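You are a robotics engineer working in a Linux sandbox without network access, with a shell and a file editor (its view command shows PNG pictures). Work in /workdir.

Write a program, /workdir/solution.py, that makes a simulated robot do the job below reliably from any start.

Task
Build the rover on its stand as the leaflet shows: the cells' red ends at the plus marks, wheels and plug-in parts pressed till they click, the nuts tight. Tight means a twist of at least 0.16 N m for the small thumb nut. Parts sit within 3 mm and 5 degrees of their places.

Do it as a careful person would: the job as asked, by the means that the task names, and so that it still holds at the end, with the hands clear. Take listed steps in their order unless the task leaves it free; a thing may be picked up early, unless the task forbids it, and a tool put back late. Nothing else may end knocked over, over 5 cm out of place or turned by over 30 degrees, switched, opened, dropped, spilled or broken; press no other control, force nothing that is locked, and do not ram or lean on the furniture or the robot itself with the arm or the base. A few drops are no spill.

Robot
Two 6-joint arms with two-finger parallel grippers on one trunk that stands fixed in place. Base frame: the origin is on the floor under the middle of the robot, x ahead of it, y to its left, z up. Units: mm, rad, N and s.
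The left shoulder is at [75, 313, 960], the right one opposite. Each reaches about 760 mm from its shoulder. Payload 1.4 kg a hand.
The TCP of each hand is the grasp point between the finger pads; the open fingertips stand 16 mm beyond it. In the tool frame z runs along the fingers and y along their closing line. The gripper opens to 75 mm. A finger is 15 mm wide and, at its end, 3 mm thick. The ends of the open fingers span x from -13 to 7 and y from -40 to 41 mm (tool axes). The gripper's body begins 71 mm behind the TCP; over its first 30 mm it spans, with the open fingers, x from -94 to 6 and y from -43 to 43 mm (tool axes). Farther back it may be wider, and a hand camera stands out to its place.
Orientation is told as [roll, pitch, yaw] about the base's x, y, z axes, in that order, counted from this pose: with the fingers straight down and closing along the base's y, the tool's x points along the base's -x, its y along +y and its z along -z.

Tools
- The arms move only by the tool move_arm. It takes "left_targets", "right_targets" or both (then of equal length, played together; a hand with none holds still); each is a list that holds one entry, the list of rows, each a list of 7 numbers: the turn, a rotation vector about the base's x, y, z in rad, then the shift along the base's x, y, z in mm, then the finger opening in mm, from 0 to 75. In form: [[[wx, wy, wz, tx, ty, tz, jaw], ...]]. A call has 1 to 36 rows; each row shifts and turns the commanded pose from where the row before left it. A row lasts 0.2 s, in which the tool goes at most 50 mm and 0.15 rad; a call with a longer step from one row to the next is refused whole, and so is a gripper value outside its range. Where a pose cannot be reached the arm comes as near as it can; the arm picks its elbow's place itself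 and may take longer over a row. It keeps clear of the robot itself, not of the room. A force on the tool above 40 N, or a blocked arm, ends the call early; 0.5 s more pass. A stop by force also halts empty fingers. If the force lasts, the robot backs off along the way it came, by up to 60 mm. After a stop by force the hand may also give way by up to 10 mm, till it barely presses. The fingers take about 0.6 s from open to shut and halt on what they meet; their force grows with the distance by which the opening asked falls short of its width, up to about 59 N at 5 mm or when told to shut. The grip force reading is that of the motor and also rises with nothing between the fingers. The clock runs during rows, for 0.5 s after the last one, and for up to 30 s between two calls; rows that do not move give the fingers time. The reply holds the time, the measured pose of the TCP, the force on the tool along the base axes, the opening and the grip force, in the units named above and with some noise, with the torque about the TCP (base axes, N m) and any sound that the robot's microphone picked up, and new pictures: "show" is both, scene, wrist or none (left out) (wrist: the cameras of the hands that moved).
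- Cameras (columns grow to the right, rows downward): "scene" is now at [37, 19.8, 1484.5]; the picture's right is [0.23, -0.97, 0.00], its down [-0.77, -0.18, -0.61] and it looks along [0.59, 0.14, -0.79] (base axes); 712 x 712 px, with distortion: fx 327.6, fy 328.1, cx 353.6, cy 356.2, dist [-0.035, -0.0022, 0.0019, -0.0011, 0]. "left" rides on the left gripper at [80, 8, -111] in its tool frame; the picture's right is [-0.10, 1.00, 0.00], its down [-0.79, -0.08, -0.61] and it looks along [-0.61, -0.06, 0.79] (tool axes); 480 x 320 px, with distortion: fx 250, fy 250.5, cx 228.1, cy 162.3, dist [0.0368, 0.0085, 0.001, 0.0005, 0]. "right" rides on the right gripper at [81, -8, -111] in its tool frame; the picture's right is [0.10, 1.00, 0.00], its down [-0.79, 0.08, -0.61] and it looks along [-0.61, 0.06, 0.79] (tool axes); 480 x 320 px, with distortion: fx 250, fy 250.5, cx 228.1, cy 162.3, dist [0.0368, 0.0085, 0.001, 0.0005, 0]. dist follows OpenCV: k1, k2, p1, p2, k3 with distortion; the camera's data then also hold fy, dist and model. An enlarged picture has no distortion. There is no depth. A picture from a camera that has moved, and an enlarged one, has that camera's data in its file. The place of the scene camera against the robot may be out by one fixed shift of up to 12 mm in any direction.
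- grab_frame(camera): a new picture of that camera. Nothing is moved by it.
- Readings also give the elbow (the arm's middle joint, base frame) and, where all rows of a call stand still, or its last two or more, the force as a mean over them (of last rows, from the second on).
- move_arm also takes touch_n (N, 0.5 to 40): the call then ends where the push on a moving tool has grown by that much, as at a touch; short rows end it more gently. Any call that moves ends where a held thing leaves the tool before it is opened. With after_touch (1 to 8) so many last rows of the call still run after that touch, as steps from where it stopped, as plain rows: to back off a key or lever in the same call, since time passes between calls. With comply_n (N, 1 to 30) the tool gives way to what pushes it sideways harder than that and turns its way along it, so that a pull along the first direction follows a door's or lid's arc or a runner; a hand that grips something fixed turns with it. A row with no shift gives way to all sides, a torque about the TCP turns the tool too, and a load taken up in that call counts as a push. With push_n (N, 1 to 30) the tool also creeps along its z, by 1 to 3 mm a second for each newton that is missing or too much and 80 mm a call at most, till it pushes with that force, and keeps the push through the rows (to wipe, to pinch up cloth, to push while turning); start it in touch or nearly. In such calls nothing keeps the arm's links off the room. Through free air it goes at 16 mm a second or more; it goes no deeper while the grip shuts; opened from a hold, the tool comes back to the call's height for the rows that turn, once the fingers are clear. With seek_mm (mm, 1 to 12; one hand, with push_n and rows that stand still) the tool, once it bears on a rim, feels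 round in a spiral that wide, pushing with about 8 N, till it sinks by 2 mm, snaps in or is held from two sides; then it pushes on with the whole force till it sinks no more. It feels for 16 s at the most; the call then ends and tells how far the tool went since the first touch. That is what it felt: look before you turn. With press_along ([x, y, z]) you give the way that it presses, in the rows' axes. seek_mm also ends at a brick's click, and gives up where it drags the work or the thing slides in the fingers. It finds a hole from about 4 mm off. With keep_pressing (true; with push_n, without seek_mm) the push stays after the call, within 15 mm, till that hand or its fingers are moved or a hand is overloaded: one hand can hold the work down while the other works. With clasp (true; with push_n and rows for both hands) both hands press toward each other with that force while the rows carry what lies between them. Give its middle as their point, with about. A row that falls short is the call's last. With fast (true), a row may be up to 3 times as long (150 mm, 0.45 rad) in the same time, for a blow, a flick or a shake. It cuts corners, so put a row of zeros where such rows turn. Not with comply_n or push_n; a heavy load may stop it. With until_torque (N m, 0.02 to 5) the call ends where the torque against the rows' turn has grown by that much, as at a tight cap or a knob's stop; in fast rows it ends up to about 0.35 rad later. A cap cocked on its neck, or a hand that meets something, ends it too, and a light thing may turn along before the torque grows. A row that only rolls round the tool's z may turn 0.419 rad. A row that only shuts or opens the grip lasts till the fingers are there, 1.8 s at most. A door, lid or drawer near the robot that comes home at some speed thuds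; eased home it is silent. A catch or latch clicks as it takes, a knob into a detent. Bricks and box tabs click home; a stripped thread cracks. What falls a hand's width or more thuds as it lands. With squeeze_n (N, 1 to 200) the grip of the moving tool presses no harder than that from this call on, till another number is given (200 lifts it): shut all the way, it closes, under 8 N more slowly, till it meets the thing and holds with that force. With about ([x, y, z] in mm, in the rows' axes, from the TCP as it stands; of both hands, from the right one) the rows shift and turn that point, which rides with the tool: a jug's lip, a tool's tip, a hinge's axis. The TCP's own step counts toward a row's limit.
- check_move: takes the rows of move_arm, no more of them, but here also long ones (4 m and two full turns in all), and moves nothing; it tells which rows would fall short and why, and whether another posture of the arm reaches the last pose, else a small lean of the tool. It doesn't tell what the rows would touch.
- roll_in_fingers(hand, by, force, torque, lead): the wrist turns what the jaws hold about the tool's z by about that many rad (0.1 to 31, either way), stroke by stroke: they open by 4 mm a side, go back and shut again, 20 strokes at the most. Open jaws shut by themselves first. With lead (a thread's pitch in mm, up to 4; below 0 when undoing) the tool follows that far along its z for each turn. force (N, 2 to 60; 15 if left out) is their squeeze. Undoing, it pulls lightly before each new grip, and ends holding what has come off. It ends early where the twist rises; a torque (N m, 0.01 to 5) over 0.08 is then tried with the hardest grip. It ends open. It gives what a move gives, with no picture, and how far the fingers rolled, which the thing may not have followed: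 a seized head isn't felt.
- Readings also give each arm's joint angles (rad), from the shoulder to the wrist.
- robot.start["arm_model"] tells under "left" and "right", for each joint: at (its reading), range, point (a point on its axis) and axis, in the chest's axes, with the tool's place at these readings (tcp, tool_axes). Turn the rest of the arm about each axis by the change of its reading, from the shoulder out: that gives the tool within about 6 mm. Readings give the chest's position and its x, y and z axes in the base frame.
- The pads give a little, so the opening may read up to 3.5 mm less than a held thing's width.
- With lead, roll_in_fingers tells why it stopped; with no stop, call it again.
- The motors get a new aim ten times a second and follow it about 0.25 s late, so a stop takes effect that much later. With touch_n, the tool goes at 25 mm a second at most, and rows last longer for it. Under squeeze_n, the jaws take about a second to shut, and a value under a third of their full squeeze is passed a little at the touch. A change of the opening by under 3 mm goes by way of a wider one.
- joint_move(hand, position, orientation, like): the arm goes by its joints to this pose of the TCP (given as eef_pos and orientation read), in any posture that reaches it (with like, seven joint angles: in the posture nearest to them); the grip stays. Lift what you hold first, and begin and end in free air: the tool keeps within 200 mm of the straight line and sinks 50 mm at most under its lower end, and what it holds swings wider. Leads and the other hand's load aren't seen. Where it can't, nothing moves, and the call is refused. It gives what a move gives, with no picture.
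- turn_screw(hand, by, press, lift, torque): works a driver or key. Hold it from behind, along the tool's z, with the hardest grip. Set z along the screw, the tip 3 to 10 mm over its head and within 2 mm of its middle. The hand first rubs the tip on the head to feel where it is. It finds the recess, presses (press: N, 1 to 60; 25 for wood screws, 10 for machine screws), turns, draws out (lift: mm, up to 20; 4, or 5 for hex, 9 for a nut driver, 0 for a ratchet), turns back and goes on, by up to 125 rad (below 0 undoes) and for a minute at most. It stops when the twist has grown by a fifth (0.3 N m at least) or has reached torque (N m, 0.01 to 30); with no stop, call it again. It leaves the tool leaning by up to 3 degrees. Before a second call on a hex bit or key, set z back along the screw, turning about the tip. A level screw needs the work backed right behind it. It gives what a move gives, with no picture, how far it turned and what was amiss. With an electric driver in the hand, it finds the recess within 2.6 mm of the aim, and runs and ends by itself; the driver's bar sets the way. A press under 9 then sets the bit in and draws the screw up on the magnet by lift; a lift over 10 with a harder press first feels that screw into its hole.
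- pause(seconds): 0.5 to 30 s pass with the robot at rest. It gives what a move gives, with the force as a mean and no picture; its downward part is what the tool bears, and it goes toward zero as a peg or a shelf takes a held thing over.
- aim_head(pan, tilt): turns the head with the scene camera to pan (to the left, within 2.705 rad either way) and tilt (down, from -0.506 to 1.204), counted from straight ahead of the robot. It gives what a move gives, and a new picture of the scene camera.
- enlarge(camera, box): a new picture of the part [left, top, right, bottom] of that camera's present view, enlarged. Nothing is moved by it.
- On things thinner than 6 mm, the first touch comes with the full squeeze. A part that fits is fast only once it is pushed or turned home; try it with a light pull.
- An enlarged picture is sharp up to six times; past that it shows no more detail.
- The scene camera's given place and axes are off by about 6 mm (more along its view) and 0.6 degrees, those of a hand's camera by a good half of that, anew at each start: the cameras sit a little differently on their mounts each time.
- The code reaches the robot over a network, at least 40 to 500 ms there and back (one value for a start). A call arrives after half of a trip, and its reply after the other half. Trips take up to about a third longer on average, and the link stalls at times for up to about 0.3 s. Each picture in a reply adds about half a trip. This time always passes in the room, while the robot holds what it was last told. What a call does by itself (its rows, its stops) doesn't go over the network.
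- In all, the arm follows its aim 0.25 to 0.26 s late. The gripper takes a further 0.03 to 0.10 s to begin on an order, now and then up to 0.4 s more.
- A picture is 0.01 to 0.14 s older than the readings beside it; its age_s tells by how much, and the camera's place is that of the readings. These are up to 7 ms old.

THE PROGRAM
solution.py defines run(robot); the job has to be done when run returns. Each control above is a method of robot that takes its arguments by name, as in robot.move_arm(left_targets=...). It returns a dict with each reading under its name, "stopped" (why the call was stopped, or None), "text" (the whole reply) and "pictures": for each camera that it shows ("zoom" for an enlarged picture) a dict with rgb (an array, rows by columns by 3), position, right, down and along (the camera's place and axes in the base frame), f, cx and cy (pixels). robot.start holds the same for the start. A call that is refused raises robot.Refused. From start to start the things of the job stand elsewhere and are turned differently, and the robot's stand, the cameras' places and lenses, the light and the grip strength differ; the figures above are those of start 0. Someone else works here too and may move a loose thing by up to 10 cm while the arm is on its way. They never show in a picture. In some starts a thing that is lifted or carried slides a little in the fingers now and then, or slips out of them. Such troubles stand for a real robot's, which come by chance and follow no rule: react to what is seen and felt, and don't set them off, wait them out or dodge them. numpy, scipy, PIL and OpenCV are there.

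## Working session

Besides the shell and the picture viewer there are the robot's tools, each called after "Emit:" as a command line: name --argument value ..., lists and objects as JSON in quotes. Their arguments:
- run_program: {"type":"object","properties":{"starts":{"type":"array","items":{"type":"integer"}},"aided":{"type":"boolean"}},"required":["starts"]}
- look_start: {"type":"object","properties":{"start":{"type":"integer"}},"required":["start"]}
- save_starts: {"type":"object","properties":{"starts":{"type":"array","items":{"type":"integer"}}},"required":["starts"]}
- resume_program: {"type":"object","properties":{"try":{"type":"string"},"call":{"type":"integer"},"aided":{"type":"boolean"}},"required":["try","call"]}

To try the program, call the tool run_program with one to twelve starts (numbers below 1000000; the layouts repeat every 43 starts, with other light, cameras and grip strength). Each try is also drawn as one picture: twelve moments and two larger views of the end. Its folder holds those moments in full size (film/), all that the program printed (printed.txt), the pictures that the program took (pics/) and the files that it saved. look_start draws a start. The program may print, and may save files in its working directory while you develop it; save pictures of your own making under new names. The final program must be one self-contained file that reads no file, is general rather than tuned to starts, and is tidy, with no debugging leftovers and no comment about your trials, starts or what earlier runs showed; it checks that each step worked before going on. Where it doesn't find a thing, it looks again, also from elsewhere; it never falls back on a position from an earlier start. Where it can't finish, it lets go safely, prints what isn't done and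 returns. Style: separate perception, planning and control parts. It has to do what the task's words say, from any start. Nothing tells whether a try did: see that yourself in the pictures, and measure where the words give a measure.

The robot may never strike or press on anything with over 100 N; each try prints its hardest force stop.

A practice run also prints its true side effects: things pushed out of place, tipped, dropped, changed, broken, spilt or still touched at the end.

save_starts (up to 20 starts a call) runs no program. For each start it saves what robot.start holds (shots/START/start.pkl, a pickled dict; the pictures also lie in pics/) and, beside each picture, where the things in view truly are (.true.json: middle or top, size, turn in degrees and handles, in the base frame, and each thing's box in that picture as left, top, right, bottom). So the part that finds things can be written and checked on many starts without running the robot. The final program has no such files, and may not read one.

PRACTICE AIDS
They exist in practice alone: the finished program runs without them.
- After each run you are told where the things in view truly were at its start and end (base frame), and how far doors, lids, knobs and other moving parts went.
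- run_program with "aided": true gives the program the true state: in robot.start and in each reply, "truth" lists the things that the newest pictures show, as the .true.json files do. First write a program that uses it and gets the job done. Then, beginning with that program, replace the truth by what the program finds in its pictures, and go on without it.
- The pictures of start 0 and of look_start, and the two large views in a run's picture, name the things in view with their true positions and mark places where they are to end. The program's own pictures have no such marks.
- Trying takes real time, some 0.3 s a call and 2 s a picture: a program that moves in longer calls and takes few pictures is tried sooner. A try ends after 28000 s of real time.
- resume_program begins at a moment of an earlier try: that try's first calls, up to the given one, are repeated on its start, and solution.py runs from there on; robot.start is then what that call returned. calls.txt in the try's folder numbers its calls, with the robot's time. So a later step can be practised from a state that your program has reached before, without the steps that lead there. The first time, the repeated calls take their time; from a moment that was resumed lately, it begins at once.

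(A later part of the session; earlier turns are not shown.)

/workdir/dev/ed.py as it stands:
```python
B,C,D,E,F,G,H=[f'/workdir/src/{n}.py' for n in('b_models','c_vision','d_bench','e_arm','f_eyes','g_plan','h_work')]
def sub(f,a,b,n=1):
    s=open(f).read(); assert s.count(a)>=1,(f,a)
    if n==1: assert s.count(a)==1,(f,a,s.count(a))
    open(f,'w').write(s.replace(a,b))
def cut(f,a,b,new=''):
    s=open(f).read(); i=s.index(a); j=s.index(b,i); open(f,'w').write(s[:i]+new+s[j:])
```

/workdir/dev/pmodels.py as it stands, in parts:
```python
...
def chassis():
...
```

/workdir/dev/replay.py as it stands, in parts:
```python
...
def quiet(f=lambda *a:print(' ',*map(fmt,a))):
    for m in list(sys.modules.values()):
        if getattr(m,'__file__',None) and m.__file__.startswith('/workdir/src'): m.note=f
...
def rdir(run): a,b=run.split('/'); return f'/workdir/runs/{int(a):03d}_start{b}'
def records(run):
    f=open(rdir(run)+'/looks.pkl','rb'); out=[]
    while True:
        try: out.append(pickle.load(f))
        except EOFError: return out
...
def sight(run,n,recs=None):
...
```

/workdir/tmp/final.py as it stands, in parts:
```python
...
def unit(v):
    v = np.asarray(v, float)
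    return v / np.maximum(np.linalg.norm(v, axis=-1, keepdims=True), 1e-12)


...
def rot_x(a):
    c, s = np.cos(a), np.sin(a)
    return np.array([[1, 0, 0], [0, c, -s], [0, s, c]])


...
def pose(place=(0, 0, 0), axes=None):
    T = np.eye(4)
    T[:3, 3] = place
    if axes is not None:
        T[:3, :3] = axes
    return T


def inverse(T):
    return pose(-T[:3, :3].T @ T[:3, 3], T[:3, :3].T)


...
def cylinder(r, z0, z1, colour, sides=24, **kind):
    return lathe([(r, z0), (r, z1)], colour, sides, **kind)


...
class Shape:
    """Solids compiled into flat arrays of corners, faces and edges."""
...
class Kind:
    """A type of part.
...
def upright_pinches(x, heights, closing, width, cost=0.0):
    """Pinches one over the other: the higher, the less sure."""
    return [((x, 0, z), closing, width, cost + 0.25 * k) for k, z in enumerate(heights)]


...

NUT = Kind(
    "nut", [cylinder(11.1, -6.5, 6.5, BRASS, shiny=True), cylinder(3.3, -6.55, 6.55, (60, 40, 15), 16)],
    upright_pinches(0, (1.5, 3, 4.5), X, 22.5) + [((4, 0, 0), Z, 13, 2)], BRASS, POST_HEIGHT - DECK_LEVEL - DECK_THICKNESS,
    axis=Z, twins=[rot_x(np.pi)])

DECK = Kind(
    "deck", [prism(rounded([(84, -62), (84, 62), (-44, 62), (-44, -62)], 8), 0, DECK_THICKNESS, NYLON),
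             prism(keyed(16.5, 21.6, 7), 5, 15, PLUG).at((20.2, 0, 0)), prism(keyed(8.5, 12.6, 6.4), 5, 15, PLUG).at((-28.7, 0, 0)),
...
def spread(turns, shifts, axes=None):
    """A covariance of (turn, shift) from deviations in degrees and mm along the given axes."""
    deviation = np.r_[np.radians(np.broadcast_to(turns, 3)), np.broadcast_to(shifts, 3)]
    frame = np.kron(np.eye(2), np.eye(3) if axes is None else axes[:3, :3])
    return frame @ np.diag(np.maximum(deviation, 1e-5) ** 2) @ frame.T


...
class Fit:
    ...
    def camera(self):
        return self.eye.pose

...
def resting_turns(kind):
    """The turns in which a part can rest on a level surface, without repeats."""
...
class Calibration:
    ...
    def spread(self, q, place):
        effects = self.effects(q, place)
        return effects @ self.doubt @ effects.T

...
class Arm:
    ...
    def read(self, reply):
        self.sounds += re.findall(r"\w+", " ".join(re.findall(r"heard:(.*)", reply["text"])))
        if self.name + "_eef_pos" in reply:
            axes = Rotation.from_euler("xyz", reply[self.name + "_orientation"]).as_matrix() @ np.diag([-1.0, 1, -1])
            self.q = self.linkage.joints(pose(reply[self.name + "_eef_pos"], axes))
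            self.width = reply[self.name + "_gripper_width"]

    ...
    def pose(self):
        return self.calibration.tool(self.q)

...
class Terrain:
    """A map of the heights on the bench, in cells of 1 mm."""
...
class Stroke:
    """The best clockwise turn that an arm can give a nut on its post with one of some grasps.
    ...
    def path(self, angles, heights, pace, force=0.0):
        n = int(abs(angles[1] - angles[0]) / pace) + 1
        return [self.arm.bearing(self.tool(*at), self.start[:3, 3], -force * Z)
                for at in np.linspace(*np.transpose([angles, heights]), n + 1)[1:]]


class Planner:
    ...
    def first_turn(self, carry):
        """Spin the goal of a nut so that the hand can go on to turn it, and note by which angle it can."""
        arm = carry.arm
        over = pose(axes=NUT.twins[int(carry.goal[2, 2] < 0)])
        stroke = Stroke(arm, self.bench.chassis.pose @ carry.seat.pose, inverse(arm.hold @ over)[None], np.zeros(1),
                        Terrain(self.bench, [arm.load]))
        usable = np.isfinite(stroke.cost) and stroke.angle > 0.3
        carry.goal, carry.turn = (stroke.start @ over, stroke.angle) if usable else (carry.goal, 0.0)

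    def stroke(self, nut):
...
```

View /workdir/tmp/ov.png

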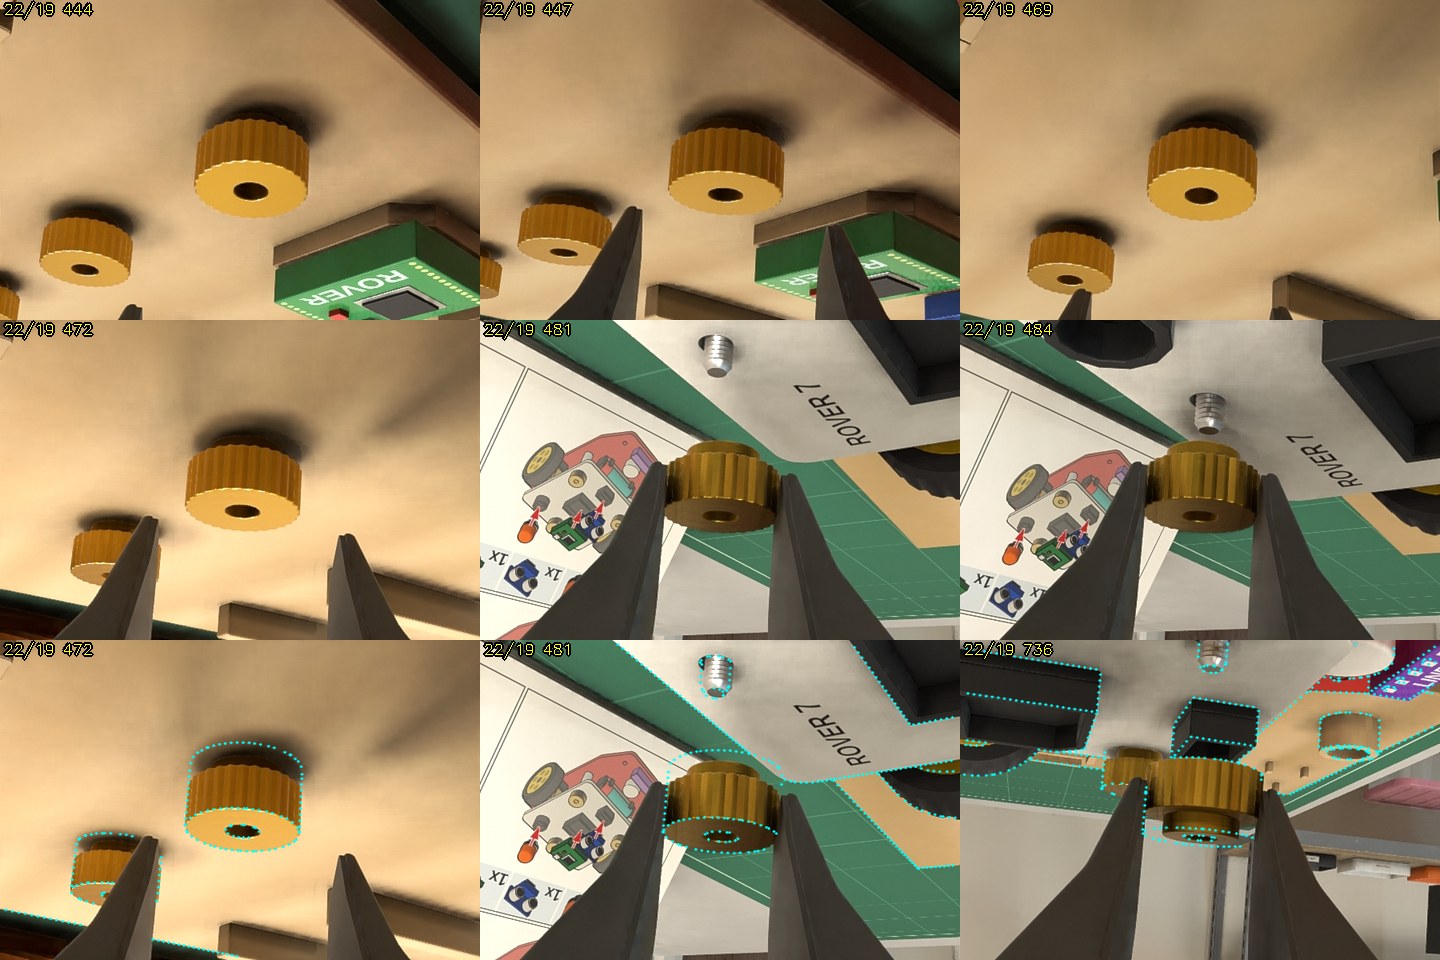

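```bash
cd /workdir; sed -n '1,126p;255,452p' src/d_bench.py
```

```text
from c_vision import *


# ======================================================================
# Perception: what lies where on the bench
# ======================================================================

class Trouble(Exception):
    """A step did not work."""


class Part(Body):
    """A part of the kit.

    seat is set once it is mounted. A level part rests flat on one surface; a rough one has only been made out from afar,
    the more surely the higher its merit.
    """

    LIKELY, SURE = 1.05, 1.3

    def __init__(self, kind, at, level=True, rough=False, merit=0.0):
        super().__init__(kind.shape, at)
        self.kind, self.seat, self.level, self.rough, self.merit = kind, None, level, rough, merit

    @property
    def freedom(self):
        return spread((1, 1, 4), (3, 3, 0.7)) if self.level else spread(6, 3)

    @property
    def middle(self):
        return apply(self.pose, self.kind.middle)


def tint(rgb):
    """Hue and saturation as log ratios, and the log of the brightness."""
    logs = np.log(np.asarray(rgb, np.float32) + 12)
    level = logs.mean(axis=-1)
    return logs - level[..., None], level


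@functools.cache
def resting_turns(kind):
    """The turns in which a part can rest on a level surface, without repeats."""
    hulls = [ConvexHull(s.points) for s in kind.shape.solids]
    weight = np.average([h.points.mean(axis=0) for h in hulls], axis=0, weights=[h.volume for h in hulls])
    points = kind.shape.points - weight
    downs = []
    for down in sorted(ConvexHull(points).equations[:, :3], key=lambda n: 0.01 * n[2] - abs(n[2])):
        level = Rotation.align_vectors([-Z], [down])[0].as_matrix()
        tipped = unit(np.array([(0.16 * np.cos(a), 0.16 * np.sin(a), -1) for a in np.arange(8) * np.pi / 4])) @ level
        if (points @ tipped.T).max(axis=0).min() < (points @ down).max() - 0.05:
            continue
        same = [t @ down for t in kind.twins]
        if not any(length(d - s) < 0.2 if kind.axis is None else abs((d - s) @ kind.axis) < 0.1
                   for d, _ in downs for s in same):
            downs.append((down, level))
    return [level for _, level in downs]


class Bench:
    """The known things, in a frame near the robot's base frame in which the mat is level.

    suspects are things that may be parts; refuted ones were taken for parts till they were seen from near.
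    """

    def __init__(self, chassis):
        self.chassis = Body(CHASSIS, chassis)
        self.level = chassis[2, 3] - CHASSIS_HEIGHT
        self.mat = Body(Shape([box(-900, 900, -1200, 1200, -5, 0, MAT, plain=True)]),
                        pose((*chassis[:2, 3], self.level)), weight=0)
        self.plate = Body(PLATE, np.eye(4), weight=0)
        self.trays, self.obstacles, self.parts, self.suspects, self.refuted = [], [], [], [], []
        self.front = chassis[0, 3] - 110

    def fixtures(self):
        return [self.mat, self.plate, self.chassis] + self.trays

    def bodies(self, without=()):
        return [b for b in self.fixtures() + self.parts if b not in without]

    def loose(self, kind):
        return [p for p in self.parts if p.kind is kind and p.seat is None]

    def mounted(self, seat):
        return next((p for p in self.parts if p.seat is seat), None)

    def lose(self, part):
        self.parts.remove(part)
        if part.rough:
            self.refuted.append(part)

    def lacking(self):
        kinds = [seat.kind for seat in STEPS]
        for part in self.parts:
            kinds.remove(part.kind)
        return kinds

    def boards(self):
        """The things whose first solid is a board on which parts may lie, the highest first."""
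        return [p for p in self.parts if p.kind is DECK] + [self.chassis] + self.trays

    def overlap(self, points):
        """How deep some points reach into a board."""
        planes = [b.shape.planes[:b.shape.face_ranges[0][1]] @ inverse(b.pose) for b in self.boards()]
        return max(0.0, *(-(points @ p[:, :3].T + p[:, 3]).max(axis=1).min() for p in planes))

    def floors(self, place, reach):
        """The heights of the surfaces that lie within reach of a place."""
        levels, covered = [], False
        for body in self.boards():
            corners = body.shape.solids[0].points
            local = apply(inverse(body.pose), place)[:2]
            outside = np.max([corners.min(axis=0)[:2] - local, local - corners.max(axis=0)[:2]])
            if outside < reach and not covered:
                levels.append(body.pose[2, 3] + corners[:, 2].max())
            covered |= outside < -reach
        return levels + [self.level] * (not covered)

    def top_view(self, view, camera, height, half=(300, 700), cell=2.0):
        """The picture laid flat on a level plane round the chassis, and the place of each of its cells."""
        x, y = np.meshgrid(np.arange(-half[0], half[0], cell), np.arange(-half[1], half[1], cell), indexing="ij")
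        places = np.stack([x + self.chassis.pose[0, 3], y + self.chassis.pose[1, 3], np.full(x.shape, height)], axis=-1)
        pixels = view.pixels(apply(inverse(camera), places))
        return view.colours(pixels, 1.2) * view.holds(pixels)[..., None], places




def still_there(view, camera, bench, part):
    """A part fitted where it was last seen."""
    body = Body(part.shape, part.pose, spread((0.5, 0.5, 3), (2, 2, 0.2)))
    Fit([view], camera, None, [body] + hiding(bench.bodies([part]), part.middle, 150)).refine((6, 3, 2))
    return body


def hiding(bodies, place, reach):
    """Copies of the bodies near a place that only hide things."""
    return [Body(b.shape, b.pose, riding=b.riding, weight=0) for b in bodies
            if b.riding or not isinstance(b, Part) or length(b.middle - place) < reach + b.kind.radius]


def resemblance(hue, level, colour, darker=0.3):
    """From 0 to 1: how like a colour each pixel is; shade may make it darker."""
    wanted_hue, wanted_level = tint(colour)
    off_hue = np.sum((hue - wanted_hue) ** 2, axis=-1) / (0.13 + 0.17 * np.linalg.norm(wanted_hue, axis=-1)) ** 2
    off_level = np.maximum(np.maximum(level - wanted_level - 0.3, wanted_level - darker - level), 0) / 0.25
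    return np.exp(-(off_hue + off_level ** 2) / 2)


def before_lens(points):
    """Points that span the part of a convex solid that lies before the camera."""
    front, back = points[points[:, 2] > 20][:, None], points[points[:, 2] <= 20]
    crossings = front + (back - front) * (front[..., 2:] - 20) / (front - back)[..., 2:]
    return np.vstack([front[:, 0], crossings.reshape(-1, 3)])


class Search:
    """Looks in one view for parts that lie anywhere on the bench, whichever way up."""

    def __init__(self, view, camera, bench, hand=()):
        self.view, self.camera, self.bench, self.hand = view, camera, bench, list(hand)
        self.shrink = max(1.0, view.f / (camera[2, 3] - bench.level) * 0.8)
        small = cv2.resize(view.image, None, fx=1 / self.shrink, fy=1 / self.shrink, interpolation=cv2.INTER_AREA)
        self.size = np.array(small.shape[1::-1])
        expected, known = self.painted()
        small = small / self.light(small, expected, known)
        small = small / self.shade(small, expected, known)[..., None]
        self.hue, self.level = tint(small)
        green = np.linalg.norm(self.hue - tint(MAT)[0], axis=2) < 0.25
        mat = resemblance(self.hue, self.level, np.median(small[green], axis=0) if green.sum() > 2000 else MAT, 0.8)
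        wood = resemblance(self.hue, self.level, WOOD, 0.8) ** 2
        on_mat = cv2.morphologyEx(np.uint8(mat > 0.6), cv2.MORPH_OPEN, np.ones((7, 7))) | np.all(expected == WOOD, axis=2)
        self.inside = np.zeros(known.shape, np.uint8)
        if on_mat.any():
            cv2.fillConvexPoly(self.inside, cv2.convexHull(cv2.findNonZero(on_mat)), 1)
        things = resemblance(self.hue, self.level, expected, 0.8) * np.any(expected != MAT, axis=2) * np.any(expected != WOOD, axis=2)
        self.explained = np.max([mat, wood, cv2.dilate(np.float32(things), np.ones((3, 3))), known, 1 - self.inside], axis=0)

    def painted(self):
        """A rough picture of the known things, and the pixels of which nothing can be expected."""
        expected, known = np.full((*self.size[::-1], 3), MAT, np.uint8), np.zeros(self.size[::-1], np.uint8)
        for body in self.bench.bodies([self.bench.mat]) + self.bench.obstacles + self.hand:
            for solid in sorted(body.shape.solids, key=lambda s: s.points[:, 2].max()):
                points = before_lens(apply(body.seen_from(self.camera), solid.points))
                if len(points):
                    outline = cv2.convexHull(np.int32(np.round(self.view.pixels(points) / self.shrink)))
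                    if solid.shiny or not body.weight or isinstance(body, Part):
                        cv2.fillConvexPoly(known, outline, 1)
                    elif not solid.plain:
                        cv2.fillConvexPoly(expected, outline, solid.colour)
        return expected, cv2.dilate(known, np.ones((5, 5)))

    @staticmethod
    def light(small, expected, known):
        """The picture's brightness and cast, from the trays or else the mat."""
        for colour in (WOOD, MAT):
            seen = small[np.all(expected == colour, axis=2) & (known == 0)]
            seen = seen[np.linalg.norm(tint(seen)[0] - tint(colour)[0], axis=1) < 0.35]
            if len(seen) > 2000:
                return np.maximum(np.median(seen, axis=0) / colour, 0.2).astype(np.float32)
        return np.ones(3, np.float32)

    @staticmethod
    def shade(small, expected, known):
        """The share of the full light that falls on the mat round each cell."""
        mat = np.all(expected == MAT, axis=2) & (known == 0) & (np.linalg.norm(tint(small)[0] - tint(MAT)[0], axis=2) < 0.25)
        light, weight = (cv2.GaussianBlur(np.float32(v), (0, 0), 12) + 0.05 for v in (mat * small[..., 1] / MAT[1], mat))
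        return np.clip(light / weight, 0.4, 1)

    def ray(self, cell):
        return self.camera[:3, :3] @ self.view.rays((np.asarray(cell) + 0.5) * self.shrink - 0.5)

    def met(self, cell, height):
        """Where the ray through a cell of the small picture reaches a height."""
        ray = self.ray(cell)
        return self.camera[:3, 3] + ray * (height - self.camera[2, 3]) / min(ray[2], -0.05)

    def cell_of(self, points):
        return (self.view.pixels(apply(inverse(self.camera), points)) + 0.5) / self.shrink - 0.5

    def spots(self, kind):
        """Cells at which the part's colour shows and no known thing accounts for it."""
        odd = np.float32(np.maximum(resemblance(self.hue, self.level, kind.mark, 0.6) - self.explained, 0))
        odd = cv2.morphologyEx(odd, cv2.MORPH_OPEN, np.ones((2, 2)))
        scale = self.view.f / length(self.met(self.size / 2, self.bench.level) - self.camera[:3, 3]) / self.shrink
        size = max(0.3 * kind.radius * scale, 2)
        score = cv2.GaussianBlur(odd, (0, 0), size) - cv2.GaussianBlur(odd, (0, 0), 3 * size)
        for _ in range(8):
            cell = np.unravel_index(score.argmax(), score.shape)[::-1]
            if score[cell[::-1]] < 0.03:
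                return
            yield cell
            cv2.circle(score, tuple(map(int, cell)), int(3 * size), 0, -1)

    def evidence(self, kind, at, reach):
        """How much better a part explains the colours than what is known: in all, for each cell, and at which shift."""
        corners = self.cell_of(apply(at, kind.shape.points))
        low, high = np.floor(corners.min(axis=0)).astype(int), np.ceil(corners.max(axis=0)).astype(int) + 1
        if np.any(high - low > self.size) or np.any(high < 0) or np.any(low > self.size):
            return 0.0, 0.0, np.zeros(2)
        cells = np.stack(np.meshgrid(np.arange(low[0], high[0]), np.arange(low[1], high[1])), axis=-1)
        faces = first_faces(self.view, inverse(self.camera) @ at, kind.shape, (cells.reshape(-1, 2) + 0.5) * self.shrink - 0.5)
        mirrors_floor = kind.shape.shiny & (kind.shape.planes[:, :3] @ at[2, :3] < 0.3)
        solids = np.where((faces < 0) | mirrors_floor[faces], -1, kind.shape.owner[faces]).reshape(cells.shape[:2])
        rows, columns = (np.clip(np.arange(a - reach, b + reach), 0, n - 1) for a, b, n in zip(low[::-1], high[::-1], self.size[::-1]))
        window = np.ix_(rows, columns)
        hue, level, explained, inside = self.hue[window], self.level[window], self.explained[window], self.inside[window]
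        total = np.zeros((2 * reach + 1,) * 2, np.float32)
        for k in np.unique(solids[solids >= 0]):
            gain = (resemblance(hue, level, kind.shape.solids[k].colour, 0.6) - explained) * inside
            total += cv2.matchTemplate(np.float32(gain), np.float32(solids == k), cv2.TM_CCORR)
        best = np.unravel_index(total.argmax(), total.shape)
        return total[best], total[best] / max((solids >= 0).sum(), 1), np.array(best[::-1]) - reach

    def guesses(self, kind, cell):
        """Resting poses at a spot, the likeliest first."""
        floor = self.bench.floors(self.met(cell, self.bench.level + 15), 0)[0]
        rated = []
        for rest in resting_turns(kind):
            heights = (kind.shape.points - kind.middle) @ rest[2]
            middle = self.met(cell, floor + 0.8 * np.ptp(heights))
            middle[2] = floor - heights.min()
            reach = int((0.5 * kind.radius + 2) * self.view.f / length(middle - self.camera[:3, 3]) / self.shrink)
            upright = kind.axis is not None and abs(rest[2] @ kind.axis) > 0.99
            turned = []
            for yaw in [0] if upright else np.radians(np.arange(0, 360, 15)):
                axes = rot_z(yaw) @ rest
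                total, each, shift = self.evidence(kind, pose(middle - axes @ kind.middle, axes), reach)
                at = pose(self.met(self.cell_of(middle) + shift, middle[2]) - axes @ kind.middle, axes)
                turned.append((each * max(total, 0) ** 0.5, upright, at))
            peaks = [t for k, t in enumerate(turned) if t[0] >= max(turned[k - 1][0], turned[(k + 1) % len(turned)][0])]
            rated += sorted(peaks, key=lambda r: -r[0])[:4 if kind.axis is None else 3]
        rated.sort(key=lambda r: -r[0])
        return [at for k, (score, upright, at) in enumerate(rated)
                if rated[0][0] > 1.5 and (upright or k < 8 and score > max(0.4 * rated[0][0], 1.5))]

    def settled(self, kind, at):
        """The guess fitted as lying level on each surface near it, and as leaning if things are near."""
        eye, middle = self.camera[:3, 3], apply(at, kind.middle)
        bottom = apply(at, kind.shape.points)[:, 2].min()
        others = hiding(self.bench.bodies(), middle, 60) + self.hand
        floors = self.bench.floors(middle, kind.radius)
        crowded = len(floors) > 1 or floors[0] > self.bench.level + 1
        for floor, level in itertools.product(floors, (True, False)):
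            if not level and not (len(floors) > 1 or crowded and self.hand):
                continue
            start = shifted(at, (middle - eye) * (floor - bottom) / (middle - eye)[2])
            body = Body(kind.shape, start, spread((1.5, 1.5, 10), (4, 4, 0.5)) if level else spread(10, (4, 4, 2)))
            Fit([self.view], self.camera, None, [body] + others).refine((8, 4, 3, 2))
            total, each, _ = self.evidence(kind, body.pose, 0)
            corners = apply(body.pose, kind.shape.points)
            gap = abs(corners[:, 2].min() - floor)
            if not level and gap < 4.5 and length(body.pose[2, :3] - at[2, :3]) < 0.05:
                continue
            borne = min(abs(floor - f) for f in self.bench.floors(apply(body.pose, kind.middle), 2)) < 1
            upright = (-0.25 * (not self.hand) if kind is SPACER else 0.15) * (body.pose[2, 2] > 0.9)
            merit = body.support * body.count / (body.count + 10) + each + upright - 0.03 * gap
            merit -= 0.08 * max(self.bench.overlap(corners) - 1.5, 0)
            yield total, Part(kind, body.pose, level, True, merit - (0.06 if not level else 0 if borne else 0.3))

    def candidates(self, kind, wanted=lambda place: True):
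        """The ways in which the best spot can be read as a part of this kind, the likeliest first."""
        found = [[]]
        for cell in self.spots(kind):
            if wanted(self.met(cell, self.bench.level + 15)):
                fits = [f for at in self.guesses(kind, cell) for f in self.settled(kind, at)]
                found.append([p for total, p in sorted(fits, key=lambda f: -f[1].merit * max(f[0], 0) ** 0.1) if p.merit > 0.7])
                if found[-1] and found[-1][0].merit > 1.35:
                    break
        return max(found, key=lambda parts: parts[0].merit if parts else 0)

    def complete(self):
        """Look for every part that the bench lacks; the big ones first, as they hide the small ones."""
        for kind in sorted(self.bench.lacking(), key=lambda k: (k is SPACER, -k.radius)):
            refuted = [p.middle for p in self.bench.refuted if p.kind is kind]
            for part in self.candidates(kind, lambda place: sum(length(place - r) < 30 for r in refuted) < 2)[:1]:
                note("found" if part.merit > Part.LIKELY else "doubted", kind.name, part.middle, part.pose[2, 2], part.level, part.merit)
                if part.merit < Part.LIKELY:
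                    self.bench.suspects.append(part)
                else:
                    self.bench.parts.append(part)
                    outline = cv2.convexHull(np.int32(np.round(self.cell_of(apply(part.pose, kind.shape.points)))))
                    cv2.fillConvexPoly(self.explained, outline, 1)
                    cv2.polylines(self.explained, [outline], True, 1, 3)
```

```bash
cd /workdir; cat tmp/t_any.py; cat tmp/t_search.py | head -50; cat tmp/t_plans.py; cat tmp/t_lift.py
```

```text
import sys,time; sys.path[:0]=['/workdir/dev']
from replay import *
import copy
rng=np.random.default_rng(int(sys.argv[1])); runs=sys.argv[2].split(','); steps=list(map(int,sys.argv[3].split(','))); reps=int(sys.argv[4])
for k in steps:
  seat=STEPS[k]; kind=seat.kind
  for i,rest in enumerate(resting_turns(kind)):
    res=[]
    for rep in range(reps):
        run=runs[rng.integers(len(runs))]
        n=min(r['n'] for r in records(run) if r['what']=='plan' and r['seat']==seat.name)
        P,_=planner(run,n); b=P.bench
        for p in b.loose(kind): b.parts.remove(p)
        T=Terrain(b); x0,y0=b.chassis.pose[:2,3]
        while True:
            place=np.array([rng.uniform(max(x0-190,185),x0+120),y0+rng.uniform(-300,300),0]); axes=rot_z(rng.uniform(0,6.3))@rest
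            pts=(kind.shape.points-kind.middle)@axes.T+place; h=T.heights(pts,1)
            if np.ptp(h)<1 and h.max()<b.level+11: break
        place[2]=h.max()-((kind.shape.points-kind.middle)@axes[2]).min()
        part=Part(kind,pose(place-axes@kind.middle,axes)); b.parts.append(part); out=None; costs=[]
        for hop in range(5):
            try: c=P.next_carry(seat)
            except Trouble as e: out=str(e)[:14]; break
            costs.append(round(c.cost)); c.part.pose=c.goal
            if c.seat: out='ok'; break
        res.append(f"{out}{len(costs)}" + ('' if out=='ok' else f"@{place[0]:.0f},{place[1]:.0f}"))
    print(kind.name,np.round(rest[2],1),res,flush=True)
import sys,time; sys.path[:0]=['/workdir/dev']
from replay import *
from fake import Fake
import d_bench
out=[]
quiet(lambda *a: out.append(f"{a[0][0]}:{a[1][:6]}({a[2][0]:.0f},{a[2][1]:.0f},{a[2][2]:.0f}|{a[3]:.1f},{a[4]:d}){a[5]:.2f}") if a[0] in('found','doubted') else None)
what=sys.argv[1]
if 's' in what:
  for s in (0,1,3,4,5,6,9,10,11,12,13,14):
    fn=f'/workdir/tmp/sv_{s}.pkl'
    if not os.path.exists(fn):
        sv=Survey(Fake(f'21/{s}')); b,v=sv.run(); pickle.dump((rig.state(b),v,sv.camera),open(fn,'wb'))
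    st,v,cam=pickle.load(open(fn,'rb')); b=bench_of(st); t=time.time(); out.clear()
    Search(v,cam,b).complete(); print(s,*out,f'{time.time()-t:.0f}s',flush=True)
if 'h' in what:
  for run,lo,hi in (('21/1',240,270),('21/1',375,400),('21/4',160,181),('21/11',28,49),('21/1',28,48)):
    recs=records(run)
    for r in recs:
        if r['what']=='look' and lo<=r['n']<=hi and r['part'] is None and r['ok']:
            s=sight(run,r['n'],recs); out.clear(); t=time.time()
            if s.bench.lacking(): Search(s.views[0],s.camera,s.bench,s.hand).complete(); print(run,r['n'],*out,f'{time.time()-t:.0f}s',flush=True)
import sys,time; sys.path[:0]=['/workdir/dev']
from replay import *
for s in sys.argv[1].split(','):
    run=f'21/{s}'; recs=records(run); log=open(rdir(run)+'/log.txt').read().split('\n'); seen=set(); line=[]
    for r in recs:
        if r['what']=='plan' and r['seat'] not in seen:
            seen.add(r['seat']); P,seat=planner(run,r['n']); old=[l for l in log if l.startswith(f"{r['n']} carry {seat.name} ")]
            old=old[0].split(seat.name)[1] if old else '?'
            try: c=P.next_carry(seat); new=' '+fmt(c)
            except Trouble as e: new=str(e)
            key=lambda t:(t.split()[0],t.split()[3],'->' in t)
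            if key(old)!=key(new) or float(new.split()[2])>5: print(s,seat.name,'\n   ',old[:110],'\n   ',new[:110],flush=True)
            if seat.kind is NUT:
                nut=c.part; nut.seat=seat; nut.pose=P.bench.chassis.pose@seat.pose
                try: st=P.stroke(nut); line.append(f'{st.arm.name[0]}{st.cost:.1f}/{np.degrees(st.angle):.0f}')
                except Trouble as e: line.append(str(e))
    print(s,'strokes',line,flush=True)
import re,glob,sys,numpy as np
res=[]
for d in sorted(glob.glob('/workdir/runs/02[0-9]_start*')):
    try: tr=open(d+'/trace.txt').read().split('\n'); log=open(d+'/log.txt').read().split('\n')
    except: continue
    T={}
    for l in tr:
        m=re.match(r'(\d+) t\S+ (\w) rows (\d+) sum \[(.*?)\] jaw (\d+) pos \[(.*?)\] ori \[(.*?)\] F \[(.*?)\] w (\S+)',l)
        if m: T[int(m[1])]=[np.array(list(map(float,m[k].split(',')))) for k in (4,6,7,8)]
    seat=''
    for i,l in enumerate(log):
        if ' carry ' in l: seat=' '.join(l.split()[2:4])
        if re.match(r'\d+ grasped',l):
            n=int(l.split()[0]); a=max(k for k in T if k<n); b=min([k for k in T if k>n],default=None)
            if b is None: continue
            lag=T[b][0][3:]-(T[b][1]-T[a][1]); shut=[x for x in log[i-4:i] if ' shut ' in x]
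            res.append((np.linalg.norm(lag),d[-11:],b,seat,lag.round(1),T[b][0][5],T[b][3],shut[-1].split('>')[1] if shut else ''))
res.sort(key=lambda r:-r[0]); print(len(res),np.percentile([r[0] for r in res],[50,90,99]),np.percentile([r[4][2] for r in res],[1,10,50,90,99]))
for r in res[:22]: print(*[f'{x:.1f}' if isinstance(x,float) else x for x in r])
import collections
K=collections.defaultdict(list)
for r in res:
    k=[w for w in ('cell','line','caster','motor','wheel','spacer','deck','nut','beacon','distance','control') if w in r[3]][0]; K[k].append(r)
for k,v in K.items(): print(k,len(v),'Fz',np.sort([r[6][2] for r in v])[:6],'median',np.median([r[6][2] for r in v]),'rise',np.sort([r[5]-r[4][2] for r in v]).round()[:6])
```

```bash
cd /workdir; cat > tmp/m_nut.py <<'E'
import sys; sys.path[:0]=['/workdir/dev']
from replay import *
quiet(lambda *a:None)
run='22/19'; recs=records(run)
S=[(sight(run,n,recs),flip) for n,flip in ((481,0),(484,0),(472,0),(736,1),(739,1),(835,1),(875,1),(879,1),(819,1))]
def shape(r,zc,R=11.1): return Shape([cylinder(R,zc,6.5,BRASS,shiny=True),cylinder(r,-6.5,zc,BRASS,shiny=True),cylinder(3.3,-6.55,6.55,(60,40,15),16)])
for r,zc in ((7,-2.5),(6.5,-2.5),(7.5,-2.5),(7,-2),(7,-3),(7,-1.5)):
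    out=[]
    for s,flip in S:
        at=max(s.fits,key=lambda f:f['support'])['pose']
        if (at[2,2]<0)!=bool(flip): at=at@pose(axes=rot_x(np.pi))
        NUT.shape=shape(r,zc)
        b=s.fit(at,spread(3,2)); out.append(f'{b.support:.2f}/{b.count}/{(b.pose-at)[2,3]:.1f}')
    print(r,zc,*out)
E
python3 tmp/m_nut.py
```

```text
7 -2.5 0.95/128/-0.8 0.96/131/-0.8 0.84/151/0.2 0.91/157/0.0 0.95/164/-0.1 0.94/137/1.2 0.84/114/-1.0 0.91/204/-4.3 0.93/116/-0.6
6.5 -2.5 0.93/131/-0.3 0.92/130/-0.4 0.85/154/0.2 0.90/157/0.0 0.92/167/-0.1 0.93/134/1.0 0.82/104/-1.0 0.82/182/-4.8 0.92/104/-0.5
7.5 -2.5 0.95/130/-1.3 0.98/130/-1.1 0.85/154/0.2 0.87/156/-0.0 0.91/164/-0.0 0.93/127/1.1 0.82/112/-1.0 0.89/201/-4.2 0.90/101/-0.3
7 -2 0.95/128/-0.6 0.96/130/-0.4 0.88/150/0.2 0.75/155/0.1 0.79/164/-0.0 0.91/133/1.5 0.84/108/-0.7 0.90/205/-3.9 0.95/122/-0.4
7 -3 0.87/129/-0.9 0.91/126/-0.8 0.80/156/0.2 0.77/161/-0.1 0.80/164/-0.0 0.91/127/0.7 0.80/105/-1.2 0.92/164/-4.3 0.90/103/-0.7
7 -1.5 0.88/131/-0.7 0.88/133/-0.7 0.88/151/0.3 0.83/160/0.1 0.80/162/0.0 0.93/133/1.9 0.84/120/-0.7 0.81/198/-3.0 0.96/125/0.4
```

```bash
cd /workdir; cat > tmp/e1.py <<'E'
import sys; sys.path[:0]=['/workdir/dev']
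from ed import *
cut(B,'NUT = Kind(','DECK = Kind(','''NUT = Kind(
    "nut", [cylinder(11.1, -2.5, 6.5, BRASS, shiny=True), cylinder(7, -6.5, -2.5, BRASS, shiny=True),
            cylinder(3.3, -6.55, 6.55, (60, 40, 15), 16)],
    upright_pinches(0, (1.5, 3, 4.5), X, 22.5) + [((0, 0, -0.5), X, 22.5, 1), ((0, 0, -4.8), X, 14, 2), ((3, 0, 0), Z, 13, 2)],
    BRASS, POST_HEIGHT - DECK_LEVEL - DECK_THICKNESS, axis=Z)

''')
sub(G,'''        over = pose(axes=NUT.twins[int(carry.goal[2, 2] < 0)])
        stroke = Stroke(arm, self.bench.chassis.pose @ carry.seat.pose, inverse(arm.hold @ over)[None], np.zeros(1),
                        Terrain(self.bench, [arm.load]))
        usable = np.isfinite(stroke.cost) and stroke.angle > 0.3
        carry.goal, carry.turn = (stroke.start @ over, stroke.angle) if usable else (carry.goal, 0.0)
''','''        at, terrain = self.bench.chassis.pose @ carry.seat.pose, Terrain(self.bench, [arm.load])
        stroke = Stroke(arm, at, inverse(arm.hold)[None], np.zeros(1), terrain)
        usable = np.isfinite(stroke.cost) and stroke.angle > 0.3
        carry.goal, carry.turn = (stroke.start, stroke.angle) if usable else (carry.goal, 0.0)
''')
E
python3 tmp/e1.py
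cat > tmp/t_flip.py <<'E'
import sys; sys.path[:0]=['/workdir/dev']
from replay import *
quiet(lambda *a:None)
print([np.round(r[2],2) for r in resting_turns(NUT)])
for run in sys.argv[1:]:
  recs=records(run); log=open(rdir(run)+'/log.txt').read().split('\n'); out=[]
  for l in log:
    m=re.match(r'(\d+) (locate nut|grasped|left)',l)
    if not m: continue
    s=sight(run,int(m[1]),recs)
    if s.part is None or s.part.kind is not NUT or s.part.seat or not s.fits: continue
    at=max(s.fits,key=lambda f:f['support'])['pose']
    if at[2,2]<0: at=at@pose(axes=rot_x(np.pi))
    fr=spread((1,1,4),(3,3,.7))
    a=s.fit(at,fr); b=s.fit(at@pose(axes=rot_x(np.pi)),fr)
    view=np.degrees(np.arcsin(-unit(at[:3,3]-s.camera[:3,3])[2]))
    out.append(f'{m[1]}{m[2][0]}@{view:.0f}: {a.support:.2f}/{a.count} {b.support:.2f}/{b.count}')
  print(run,' | '.join(out),flush=True)
E
python3 tmp/t_flip.py 22/19 22/2 22/44
```

```text
[array([0., 0., 1.]), array([-0.,  0., -1.]), array([0.27, 0.65, 0.71]), array([-0.79,  0.61,  0.  ])]
22/19 444l@32: 0.82/160 0.47/205 | 447l@25: 0.81/152 0.45/204 | 452g@20: 0.77/127 0.34/180 | 469l@31: 0.87/151 0.46/197 | 472l@24: 0.84/151 0.42/206 | 477g@20: 0.84/132 0.43/182 | 594l@85: 0.89/125 0.92/122 | 597l@86: 0.88/119 0.92/128 | 601g@86: 0.87/116 0.89/123 | 694l@81: 0.88/95 0.84/94 | 697l@80: 0.85/94 0.82/91 | 702l@69: 0.70/72 0.73/101 | 705l@60: 0.54/95 0.56/118 | 717l@83: 0.87/65 0.97/64 | 722l@41: 0.43/74 0.93/71 | 725l@15: 0.70/100 0.89/138 | 732g@11: 0.84/85 0.91/120 | 813l@19: 0.66/155 0.94/201 | 819l@86: 0.88/116 0.92/102 | 822l@85: 0.79/131 0.89/120 | 827g@85: 0.76/135 0.88/119 | 1009l@81: 0.90/29 0.92/22 | 1013l@77: 0.37/104 0.31/82 | 1051l@81: 0.83/27 0.91/31 | 1055l@78: 0.36/82 0.35/100 | 1093l@80: 0.51/35 0.46/35 | 1099l@81: 0.12/101 0.14/106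 | 1137l@81: 0.86/33 0.92/24 | 1143l@80: 0.12/103 0.10/109 | 1181l@80: 0.93/28 0.91/20 | 1187l@81: 0.13/102 0.10/110 | 1225l@80: 0.37/39 0.39/39 | 1231l@81: 0.10/97 0.14/111
22/2 431l@74: 0.98/139 0.71/166 | 434l@72: 0.91/154 0.75/188 | 441g@71: 0.93/148 0.71/186 | 525l@62: 0.97/143 0.69/181 | 528l@60: 0.96/158 0.49/200 | 533g@57: 0.95/153 0.52/205 | 615l@62: 0.93/144 0.66/182 | 618l@59: 0.90/160 0.54/198 | 622g@57: 0.90/154 0.44/208
22/44 450l@63: 0.89/146 0.54/187 | 453l@60: 0.90/162 0.71/203 | 458g@57: 0.88/165 0.50/212 | 500l@63: 0.90/149 0.66/186 | 503l@60: 0.90/162 0.58/202 | 509g@56: 0.92/162 0.48/210 | 586l@63: 0.95/148 0.60/186 | 589l@58: 0.89/163 0.56/207 | 594g@56: 0.85/147 0.53/207 | 620l@63: 0.92/152 0.63/187 | 623l@58: 0.93/165 0.46/207 | 628g@55: 0.88/147 0.51/206 | 721l@61: 0.93/149 0.70/188 | 724l@59: 0.90/165 0.61/211 | 729g@55: 0.90/144 0.46/198
```

```bash
cd /workdir; sed -n '60,335p' src/c_vision.py
```

```text
class Body:
    """A shape at a pose: in the world, or in the camera's frame if it rides with the camera.

    spread is the covariance of (turn, shift) in which a fit may move it; None keeps it fixed.
    A body with weight 0 only hides others. Bodies with a leader move along with that one.
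    """

    def __init__(self, shape, at, spread=None, riding=False, weight=1.0, leader=None):
        self.shape, self.pose, self.spread = shape, at, spread
        self.riding, self.weight, self.leader = riding, weight, leader
        self.support, self.count, self.doubt = 0.0, 0, spread

    def seen_from(self, camera):
        return self.pose if self.riding else inverse(camera) @ self.pose


def spread(turns, shifts, axes=None):
    """A covariance of (turn, shift) from deviations in degrees and mm along the given axes."""
    deviation = np.r_[np.radians(np.broadcast_to(turns, 3)), np.broadcast_to(shifts, 3)]
    frame = np.kron(np.eye(2), np.eye(3) if axes is None else axes[:3, :3])
    return frame @ np.diag(np.maximum(deviation, 1e-5) ** 2) @ frame.T


def entries(rays, normals, offsets):
    """Where rays from the origin enter a convex solid, infinite for those that miss it, and by which face."""
    slope = rays @ normals.T + 1e-12
    reach = offsets / slope
    entry = np.where(slope < 0, reach, -np.inf)
    face = entry.argmax(axis=1)
    entry = entry[np.arange(len(rays)), face]
    return np.where((entry < np.where(slope > 0, reach, np.inf).min(axis=1)) & (entry > 0), entry, np.inf), face


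def first_faces(view, T, shape, pixels, depth=None):
    """For each pixel the face of a shape that its ray meets first and before depth, or -1; lowers depth."""
    depth = np.full(len(pixels), np.inf) if depth is None else depth
    rays, faces = view.rays(pixels), np.full(len(pixels), -1)
    points = apply(T, shape.points)
    corners = view.pixels(points)
    starts = [a for a, _ in shape.point_ranges]
    low, high = np.minimum.reduceat(corners, starts), np.maximum.reduceat(corners, starts)
    behind = np.minimum.reduceat(points[:, 2], starts) < 1
    low[behind], high[behind] = -np.inf, np.inf
    normals = shape.planes[:, :3] @ T[:3, :3].T
    offsets = normals @ T[:3, 3] - shape.planes[:, 3]
    u, v = pixels.T
    for k in np.flatnonzero(np.all((high >= pixels.min(axis=0)) & (low <= pixels.max(axis=0)), axis=1)):
        near = np.flatnonzero((u >= low[k, 0]) & (u <= high[k, 0]) & (v >= low[k, 1]) & (v <= high[k, 1]))
        if len(near):
            a, b = shape.face_ranges[k]
            entry, face = entries(rays[near], normals[a:b], offsets[a:b])
            hit = entry < depth[near]
            depth[near[hit]], faces[near[hit]] = entry[hit], face[hit] + a
    return faces


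def cast(view, camera, bodies, pixels):
    """For each pixel: the depth and colour of the first surface that its ray meets, and whether it shines."""
    depth, colour, shiny = np.full(len(pixels), np.inf), np.full((len(pixels), 3), np.nan), np.zeros(len(pixels), bool)
    for body in bodies if len(pixels) else ():
        shape, T = body.shape, body.seen_from(camera)
        faces = first_faces(view, T, shape, pixels, depth)
        hit = faces >= 0
        upward = shape.planes[faces[hit], :3] @ T[:3, :3].T @ camera[2, :3]
        colour[hit] = shape.colours[faces[hit]] * (0.62 + 0.38 * np.clip(upward, -0.3, 1))[:, None]
        shiny[hit] = shape.shiny[faces[hit]]
    return depth, colour, shiny


class Outline:
    """Points on the visible edges of some bodies, with the colours expected on both sides."""

    def __init__(self, view, camera, bodies, step, side):
        found = [self.on_edges(view, camera, body, i, step) for i, body in enumerate(bodies) if body.weight]
        self.body, self.ends, self.share, self.local, self.pixel, self.normal, depth = map(np.concatenate, zip(*found))
        offset = self.normal * side
        met, colour, shiny = cast(view, camera, bodies, np.vstack([self.pixel, self.pixel - offset, self.pixel + offset]))
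        met, colour, shiny = met.reshape(3, -1), colour.reshape(3, -1, 3), shiny.reshape(3, -1)
        self.before, self.after, self.shiny = colour[1], colour[2], shiny[1] | shiny[2]
        contrast = np.linalg.norm(self.after - self.before, axis=1) / np.linalg.norm(self.after + self.before + 30, axis=1)
        self.keep((met[0] > depth - 0.2) & (np.nan_to_num(contrast) > 0.09))

    def keep(self, chosen):
        for name, values in vars(self).items():
            setattr(self, name, values[chosen])

    @staticmethod
    def on_edges(view, camera, body, index, step):
        shape, T = body.shape, body.seen_from(camera)
        points = apply(T, shape.points)
        front = (shape.planes[:, :3] @ inverse(T)[:3, 3] + shape.planes[:, 3] > 0)[shape.sides]
        ends = shape.edges[(front[:, 0] != front[:, 1]) | (front[:, 0] & shape.sharp)]
        ends = ends[points[ends, 2].min(axis=1) > 15]
        corners = view.pixels(points)[ends]
        inside = np.all((corners.max(axis=1) > 0) & (corners.min(axis=1) < view.size), axis=1)
        ends, corners = ends[inside], corners[inside]
        along = corners[:, 1] - corners[:, 0]
        lengths = np.minimum(np.linalg.norm(along, axis=1), 2000)
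        total = np.cumsum(lengths)
        marks = np.arange(step / 2, total[-1] if len(total) else 0, step)
        edge = np.searchsorted(total, marks)
        share = 1 - (total[edge] - marks) / lengths[edge]
        local = shape.points[ends[edge, 0]] * (1 - share[:, None]) + shape.points[ends[edge, 1]] * share[:, None]
        seen = apply(T, local)
        pixel = view.pixels(seen)
        good = view.holds(pixel, 3)
        normal = unit(along[edge] @ [[0, 1], [-1, 0]])
        return [v[good] for v in (np.full(len(edge), index), ends[edge], share, local, pixel, normal, seen[:, 2])]

    def light(self, view):
        """Scale the expected colours to the picture's brightness and cast."""
        seen = view.colours(np.stack([self.pixel - 3 * self.normal, self.pixel + 3 * self.normal]), 1.0)
        gain = (seen.mean(axis=(0, 1)) + 5) / (np.mean(self.before + self.after, axis=0) / 2 + 5)
        gain = np.clip(gain / gain.mean(), 0.9, 1.1) * gain.mean()
        self.before, self.after = self.before * gain, self.after * gain

    def likeness(self, before, after):
        """From 0 to 1: how well colour steps, an array for each point, match the expected ones."""
        wanted = (self.after - self.before)[:, None]
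        step = after - before
        size = np.linalg.norm(step, axis=2) + 1e-3
        agreement = np.sum(step * unit(wanted), axis=2) / size
        agreement = np.where(self.shiny[:, None], np.maximum(agreement, 0.75), np.maximum(agreement, 0))
        strength = size / (size + 0.25 * np.linalg.norm(wanted, axis=2) + 3)
        miss = 0
        for seen, expected in ((before, self.before), (after, self.after)):
            ratio = np.log((seen + 20) / (expected[:, None] + 20))
            level = ratio.mean(axis=2, keepdims=True)
            miss = miss + np.sum((ratio - level) ** 2, axis=2) / 0.3 + level[..., 0] ** 2 / 1.2
        return agreement ** 2 * strength / (1 + miss * np.where(self.shiny, 0.3, 1.0)[:, None])

    def search(self, view, reach, blur):
        """For each point the three likeliest edges along its normal: their offsets and likeness."""
        pace = blur / 2 if blur > 1 else 0.5
        n = int(np.ceil(reach / pace)) + 4
        offsets = np.arange(-n, n + 1) * pace
        line = self.pixel[:, None] + offsets[:, None] * self.normal[:, None]
        tangent = (self.normal @ [[0, 1], [-1, 0]])[:, None] * max(1.2, blur)
        profile = sum(view.colours(line + k * tangent, blur) for k in (-1, 0, 1)) / 3
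        slope = np.linalg.norm(profile[:, 4:-2] - profile[:, 2:-4], axis=2)
        left, middle, right = slope[:, :-2], slope[:, 1:-1], slope[:, 2:]
        peak = (middle > left) & (middle >= right) & view.holds(line[:, 4:-4], 2)
        score = self.likeness(profile[:, 1:-7], profile[:, 7:-1]) * peak
        place = offsets[4:-4] + pace * np.where(peak, 0.5 * (left - right) / np.minimum(left - 2 * middle + right, -1e-6), 0)
        best = np.argsort(-score, axis=1)[:, :3]
        return np.take_along_axis(place, best, 1), np.take_along_axis(score, best, 1)

    def best_shift(self, view, reach, chosen=slice(None)):
        """The shift in pixels that lays the chosen points best on the picture's edges, and how well."""
        pace = max(1.5, reach / 14)
        grid = np.arange(-reach, reach + 0.1, pace)
        shifts = np.stack(np.meshgrid(grid, grid), axis=-1).reshape(-1, 2)
        shifts = shifts[np.linalg.norm(shifts, axis=1) <= reach * 1.1]
        part = object.__new__(Outline)
        vars(part).update(vars(self))
        part.keep(chosen)
        part.keep(slice(None, None, 1 + len(part.pixel) // 250))
        if not len(part.pixel):
            return np.zeros(2), 0.0
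        at, across = part.pixel[:, None] + shifts, part.normal[:, None] * max(1.5, pace * 0.8)
        blur = round(pace * 0.5, 1)
        score = part.likeness(view.colours(at - across, blur), view.colours(at + across, blur)).mean(axis=0)
        best = np.argmax(score * (1 - 0.1 * np.sum(shifts ** 2, axis=1) / reach ** 2))
        return shifts[best], score[best]


class Fit:
    """Moves a camera and the loose bodies before it until their edges lie on those of the views."""

    EDGE_NOISE = 0.8

    def __init__(self, views, camera, camera_spread, bodies):
        self.views, self.bodies = views, bodies
        self.eye = Body(None, camera, camera_spread)
        self.free = [b for b in [self.eye] + bodies if b.spread is not None]
        self.priors = [(b.pose, np.linalg.inv(b.spread)) for b in self.free]
        self.outlines = []

    @property
    def camera(self):
        return self.eye.pose

    def slide(self, reach, body=None):
        """Coarse search: turn the camera, or shift one body, to the best place within reach pixels."""
        view = self.views[0]
        outline = Outline(view, self.camera, self.bodies, 6, 2)
        moving = [i for i, b in enumerate(self.bodies) if (body in (b, b.leader) if body else not b.riding)]
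        if len(outline.pixel) < 5:
            return self
        outline.light(view)
        du, dv = outline.best_shift(view, reach, np.isin(outline.body, moving))[0] / view.f
        if body is None:
            self.eye.pose = self.camera @ pose(axes=turn([dv, -du, 0]))
        else:
            shift = np.array([du, dv, 0]) * body.seen_from(self.camera)[2, 3]
            self.move(body, np.r_[0, 0, 0, shift if body.riding else self.camera[:3, :3] @ shift])
        return self

    def move(self, body, step):
        origin = body.pose[:3, 3]
        change = pose(origin + step[3:], turn(step[:3])) @ pose(-origin)
        for other in [self.eye] + self.bodies:
            if body in (other, other.leader):
                other.pose = change @ other.pose

    def refine(self, reaches=(12, 6, 3, 2)):
        for reach in reaches:
            blur = 2.0 if reach > 10 else 1.2 if reach > 5 else 0.6
            self.outlines = []
            for view in self.views:
                outline = Outline(view, self.camera, self.bodies, 5 if reach < 5 else 8, 1 + blur)
                if len(outline.pixel) >= 5:
                    outline.light(view)
                    outline.offsets, outline.scores = outline.search(view, reach + 1, blur)
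                    self.outlines.append((view, outline))
            if not self.outlines:
                break
            for scale in np.geomspace(reach * 0.7, max(reach * 0.2, 0.7), 4):
                self.descend(scale)
        self.judge()
        return self

    def residuals(self, view, outline, scale):
        """For each point: how far it lies from its edge, its weight, and its place before the camera."""
        frames = np.array([b.seen_from(self.camera) for b in self.bodies])[outline.body]
        seen = np.einsum("nij,nj->ni", frames[:, :3, :3], outline.local) + frames[:, :3, 3]
        moved = np.sum((view.pixels(seen) - outline.pixel) * outline.normal, axis=1)
        gaps = outline.offsets - moved[:, None]
        weights = outline.scores / (1 + (gaps / scale) ** 2) ** 2
        best = weights.argmax(axis=1)[:, None]
        return np.take_along_axis(gaps, best, 1)[:, 0], np.take_along_axis(weights, best, 1)[:, 0], seen

    def descend(self, scale):
        size = 6 * len(self.free)
        matrix, vector = np.zeros((size, size)), np.zeros(size)
        for view, outline in self.outlines:
            gap, weight, seen = self.residuals(view, outline, scale)
            weight = weight * np.array([b.weight for b in self.bodies])[outline.body] / max(self.EDGE_NOISE, scale) ** 2
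            slope = np.c_[outline.normal, -np.sum(outline.normal * seen[:, :2], axis=1) / seen[:, 2]] * view.f / seen[:, 2:]
            world, world_slope = apply(self.camera, seen), slope @ self.camera[:3, :3].T
            jacobian = np.zeros((len(gap), size))
            for k, free in enumerate(self.free):
                if free is self.eye:
                    moves, sign = [not b.riding for b in self.bodies], -1
                else:
                    moves, sign = [free in (b, b.leader) for b in self.bodies], 1
                rows = np.array(moves)[outline.body]
                point, g = (seen[rows], slope[rows]) if free.riding else (world[rows], world_slope[rows])
                jacobian[rows, 6 * k:6 * k + 6] = sign * np.c_[np.cross(point - free.pose[:3, 3], g), g]
            matrix += jacobian.T @ (jacobian * weight[:, None])
            vector += jacobian.T @ (gap * weight)
        for k, (free, (expected, firmness)) in enumerate(zip(self.free, self.priors)):
            block = slice(6 * k, 6 * k + 6)
            matrix[block, block] += firmness
            vector[block] += firmness @ difference(expected, free.pose)
        doubt = np.linalg.inv(matrix)
        step = doubt @ vector
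        for k, free in enumerate(self.free):
            block = slice(6 * k, 6 * k + 6)
            self.move(free, step[block])
            free.doubt = doubt[block, block]

    def judge(self):
        """Tell each body how many edge points it showed and what share of them the pictures bear out."""
        owners, hits = [np.zeros(0, int)], [np.zeros(0, bool)]
        for view, outline in self.outlines:
            gap, weight, _ = self.residuals(view, outline, 2.0)
            owners.append(outline.body)
            hits.append((np.abs(gap) < 1.2 + view.f / 1500) & (weight > 0.1))
        owners, hits = np.concatenate(owners), np.concatenate(hits)
        for index, body in enumerate(self.bodies):
            own = hits[owners == index]
            body.count, body.support = len(own), own.sum() / (len(own) + 2)
        fixed = hits[~np.array([b.riding for b in self.bodies], bool)[owners]]
        self.eye.count, self.eye.support = len(fixed), fixed.sum() / (len(fixed) + 2)
```

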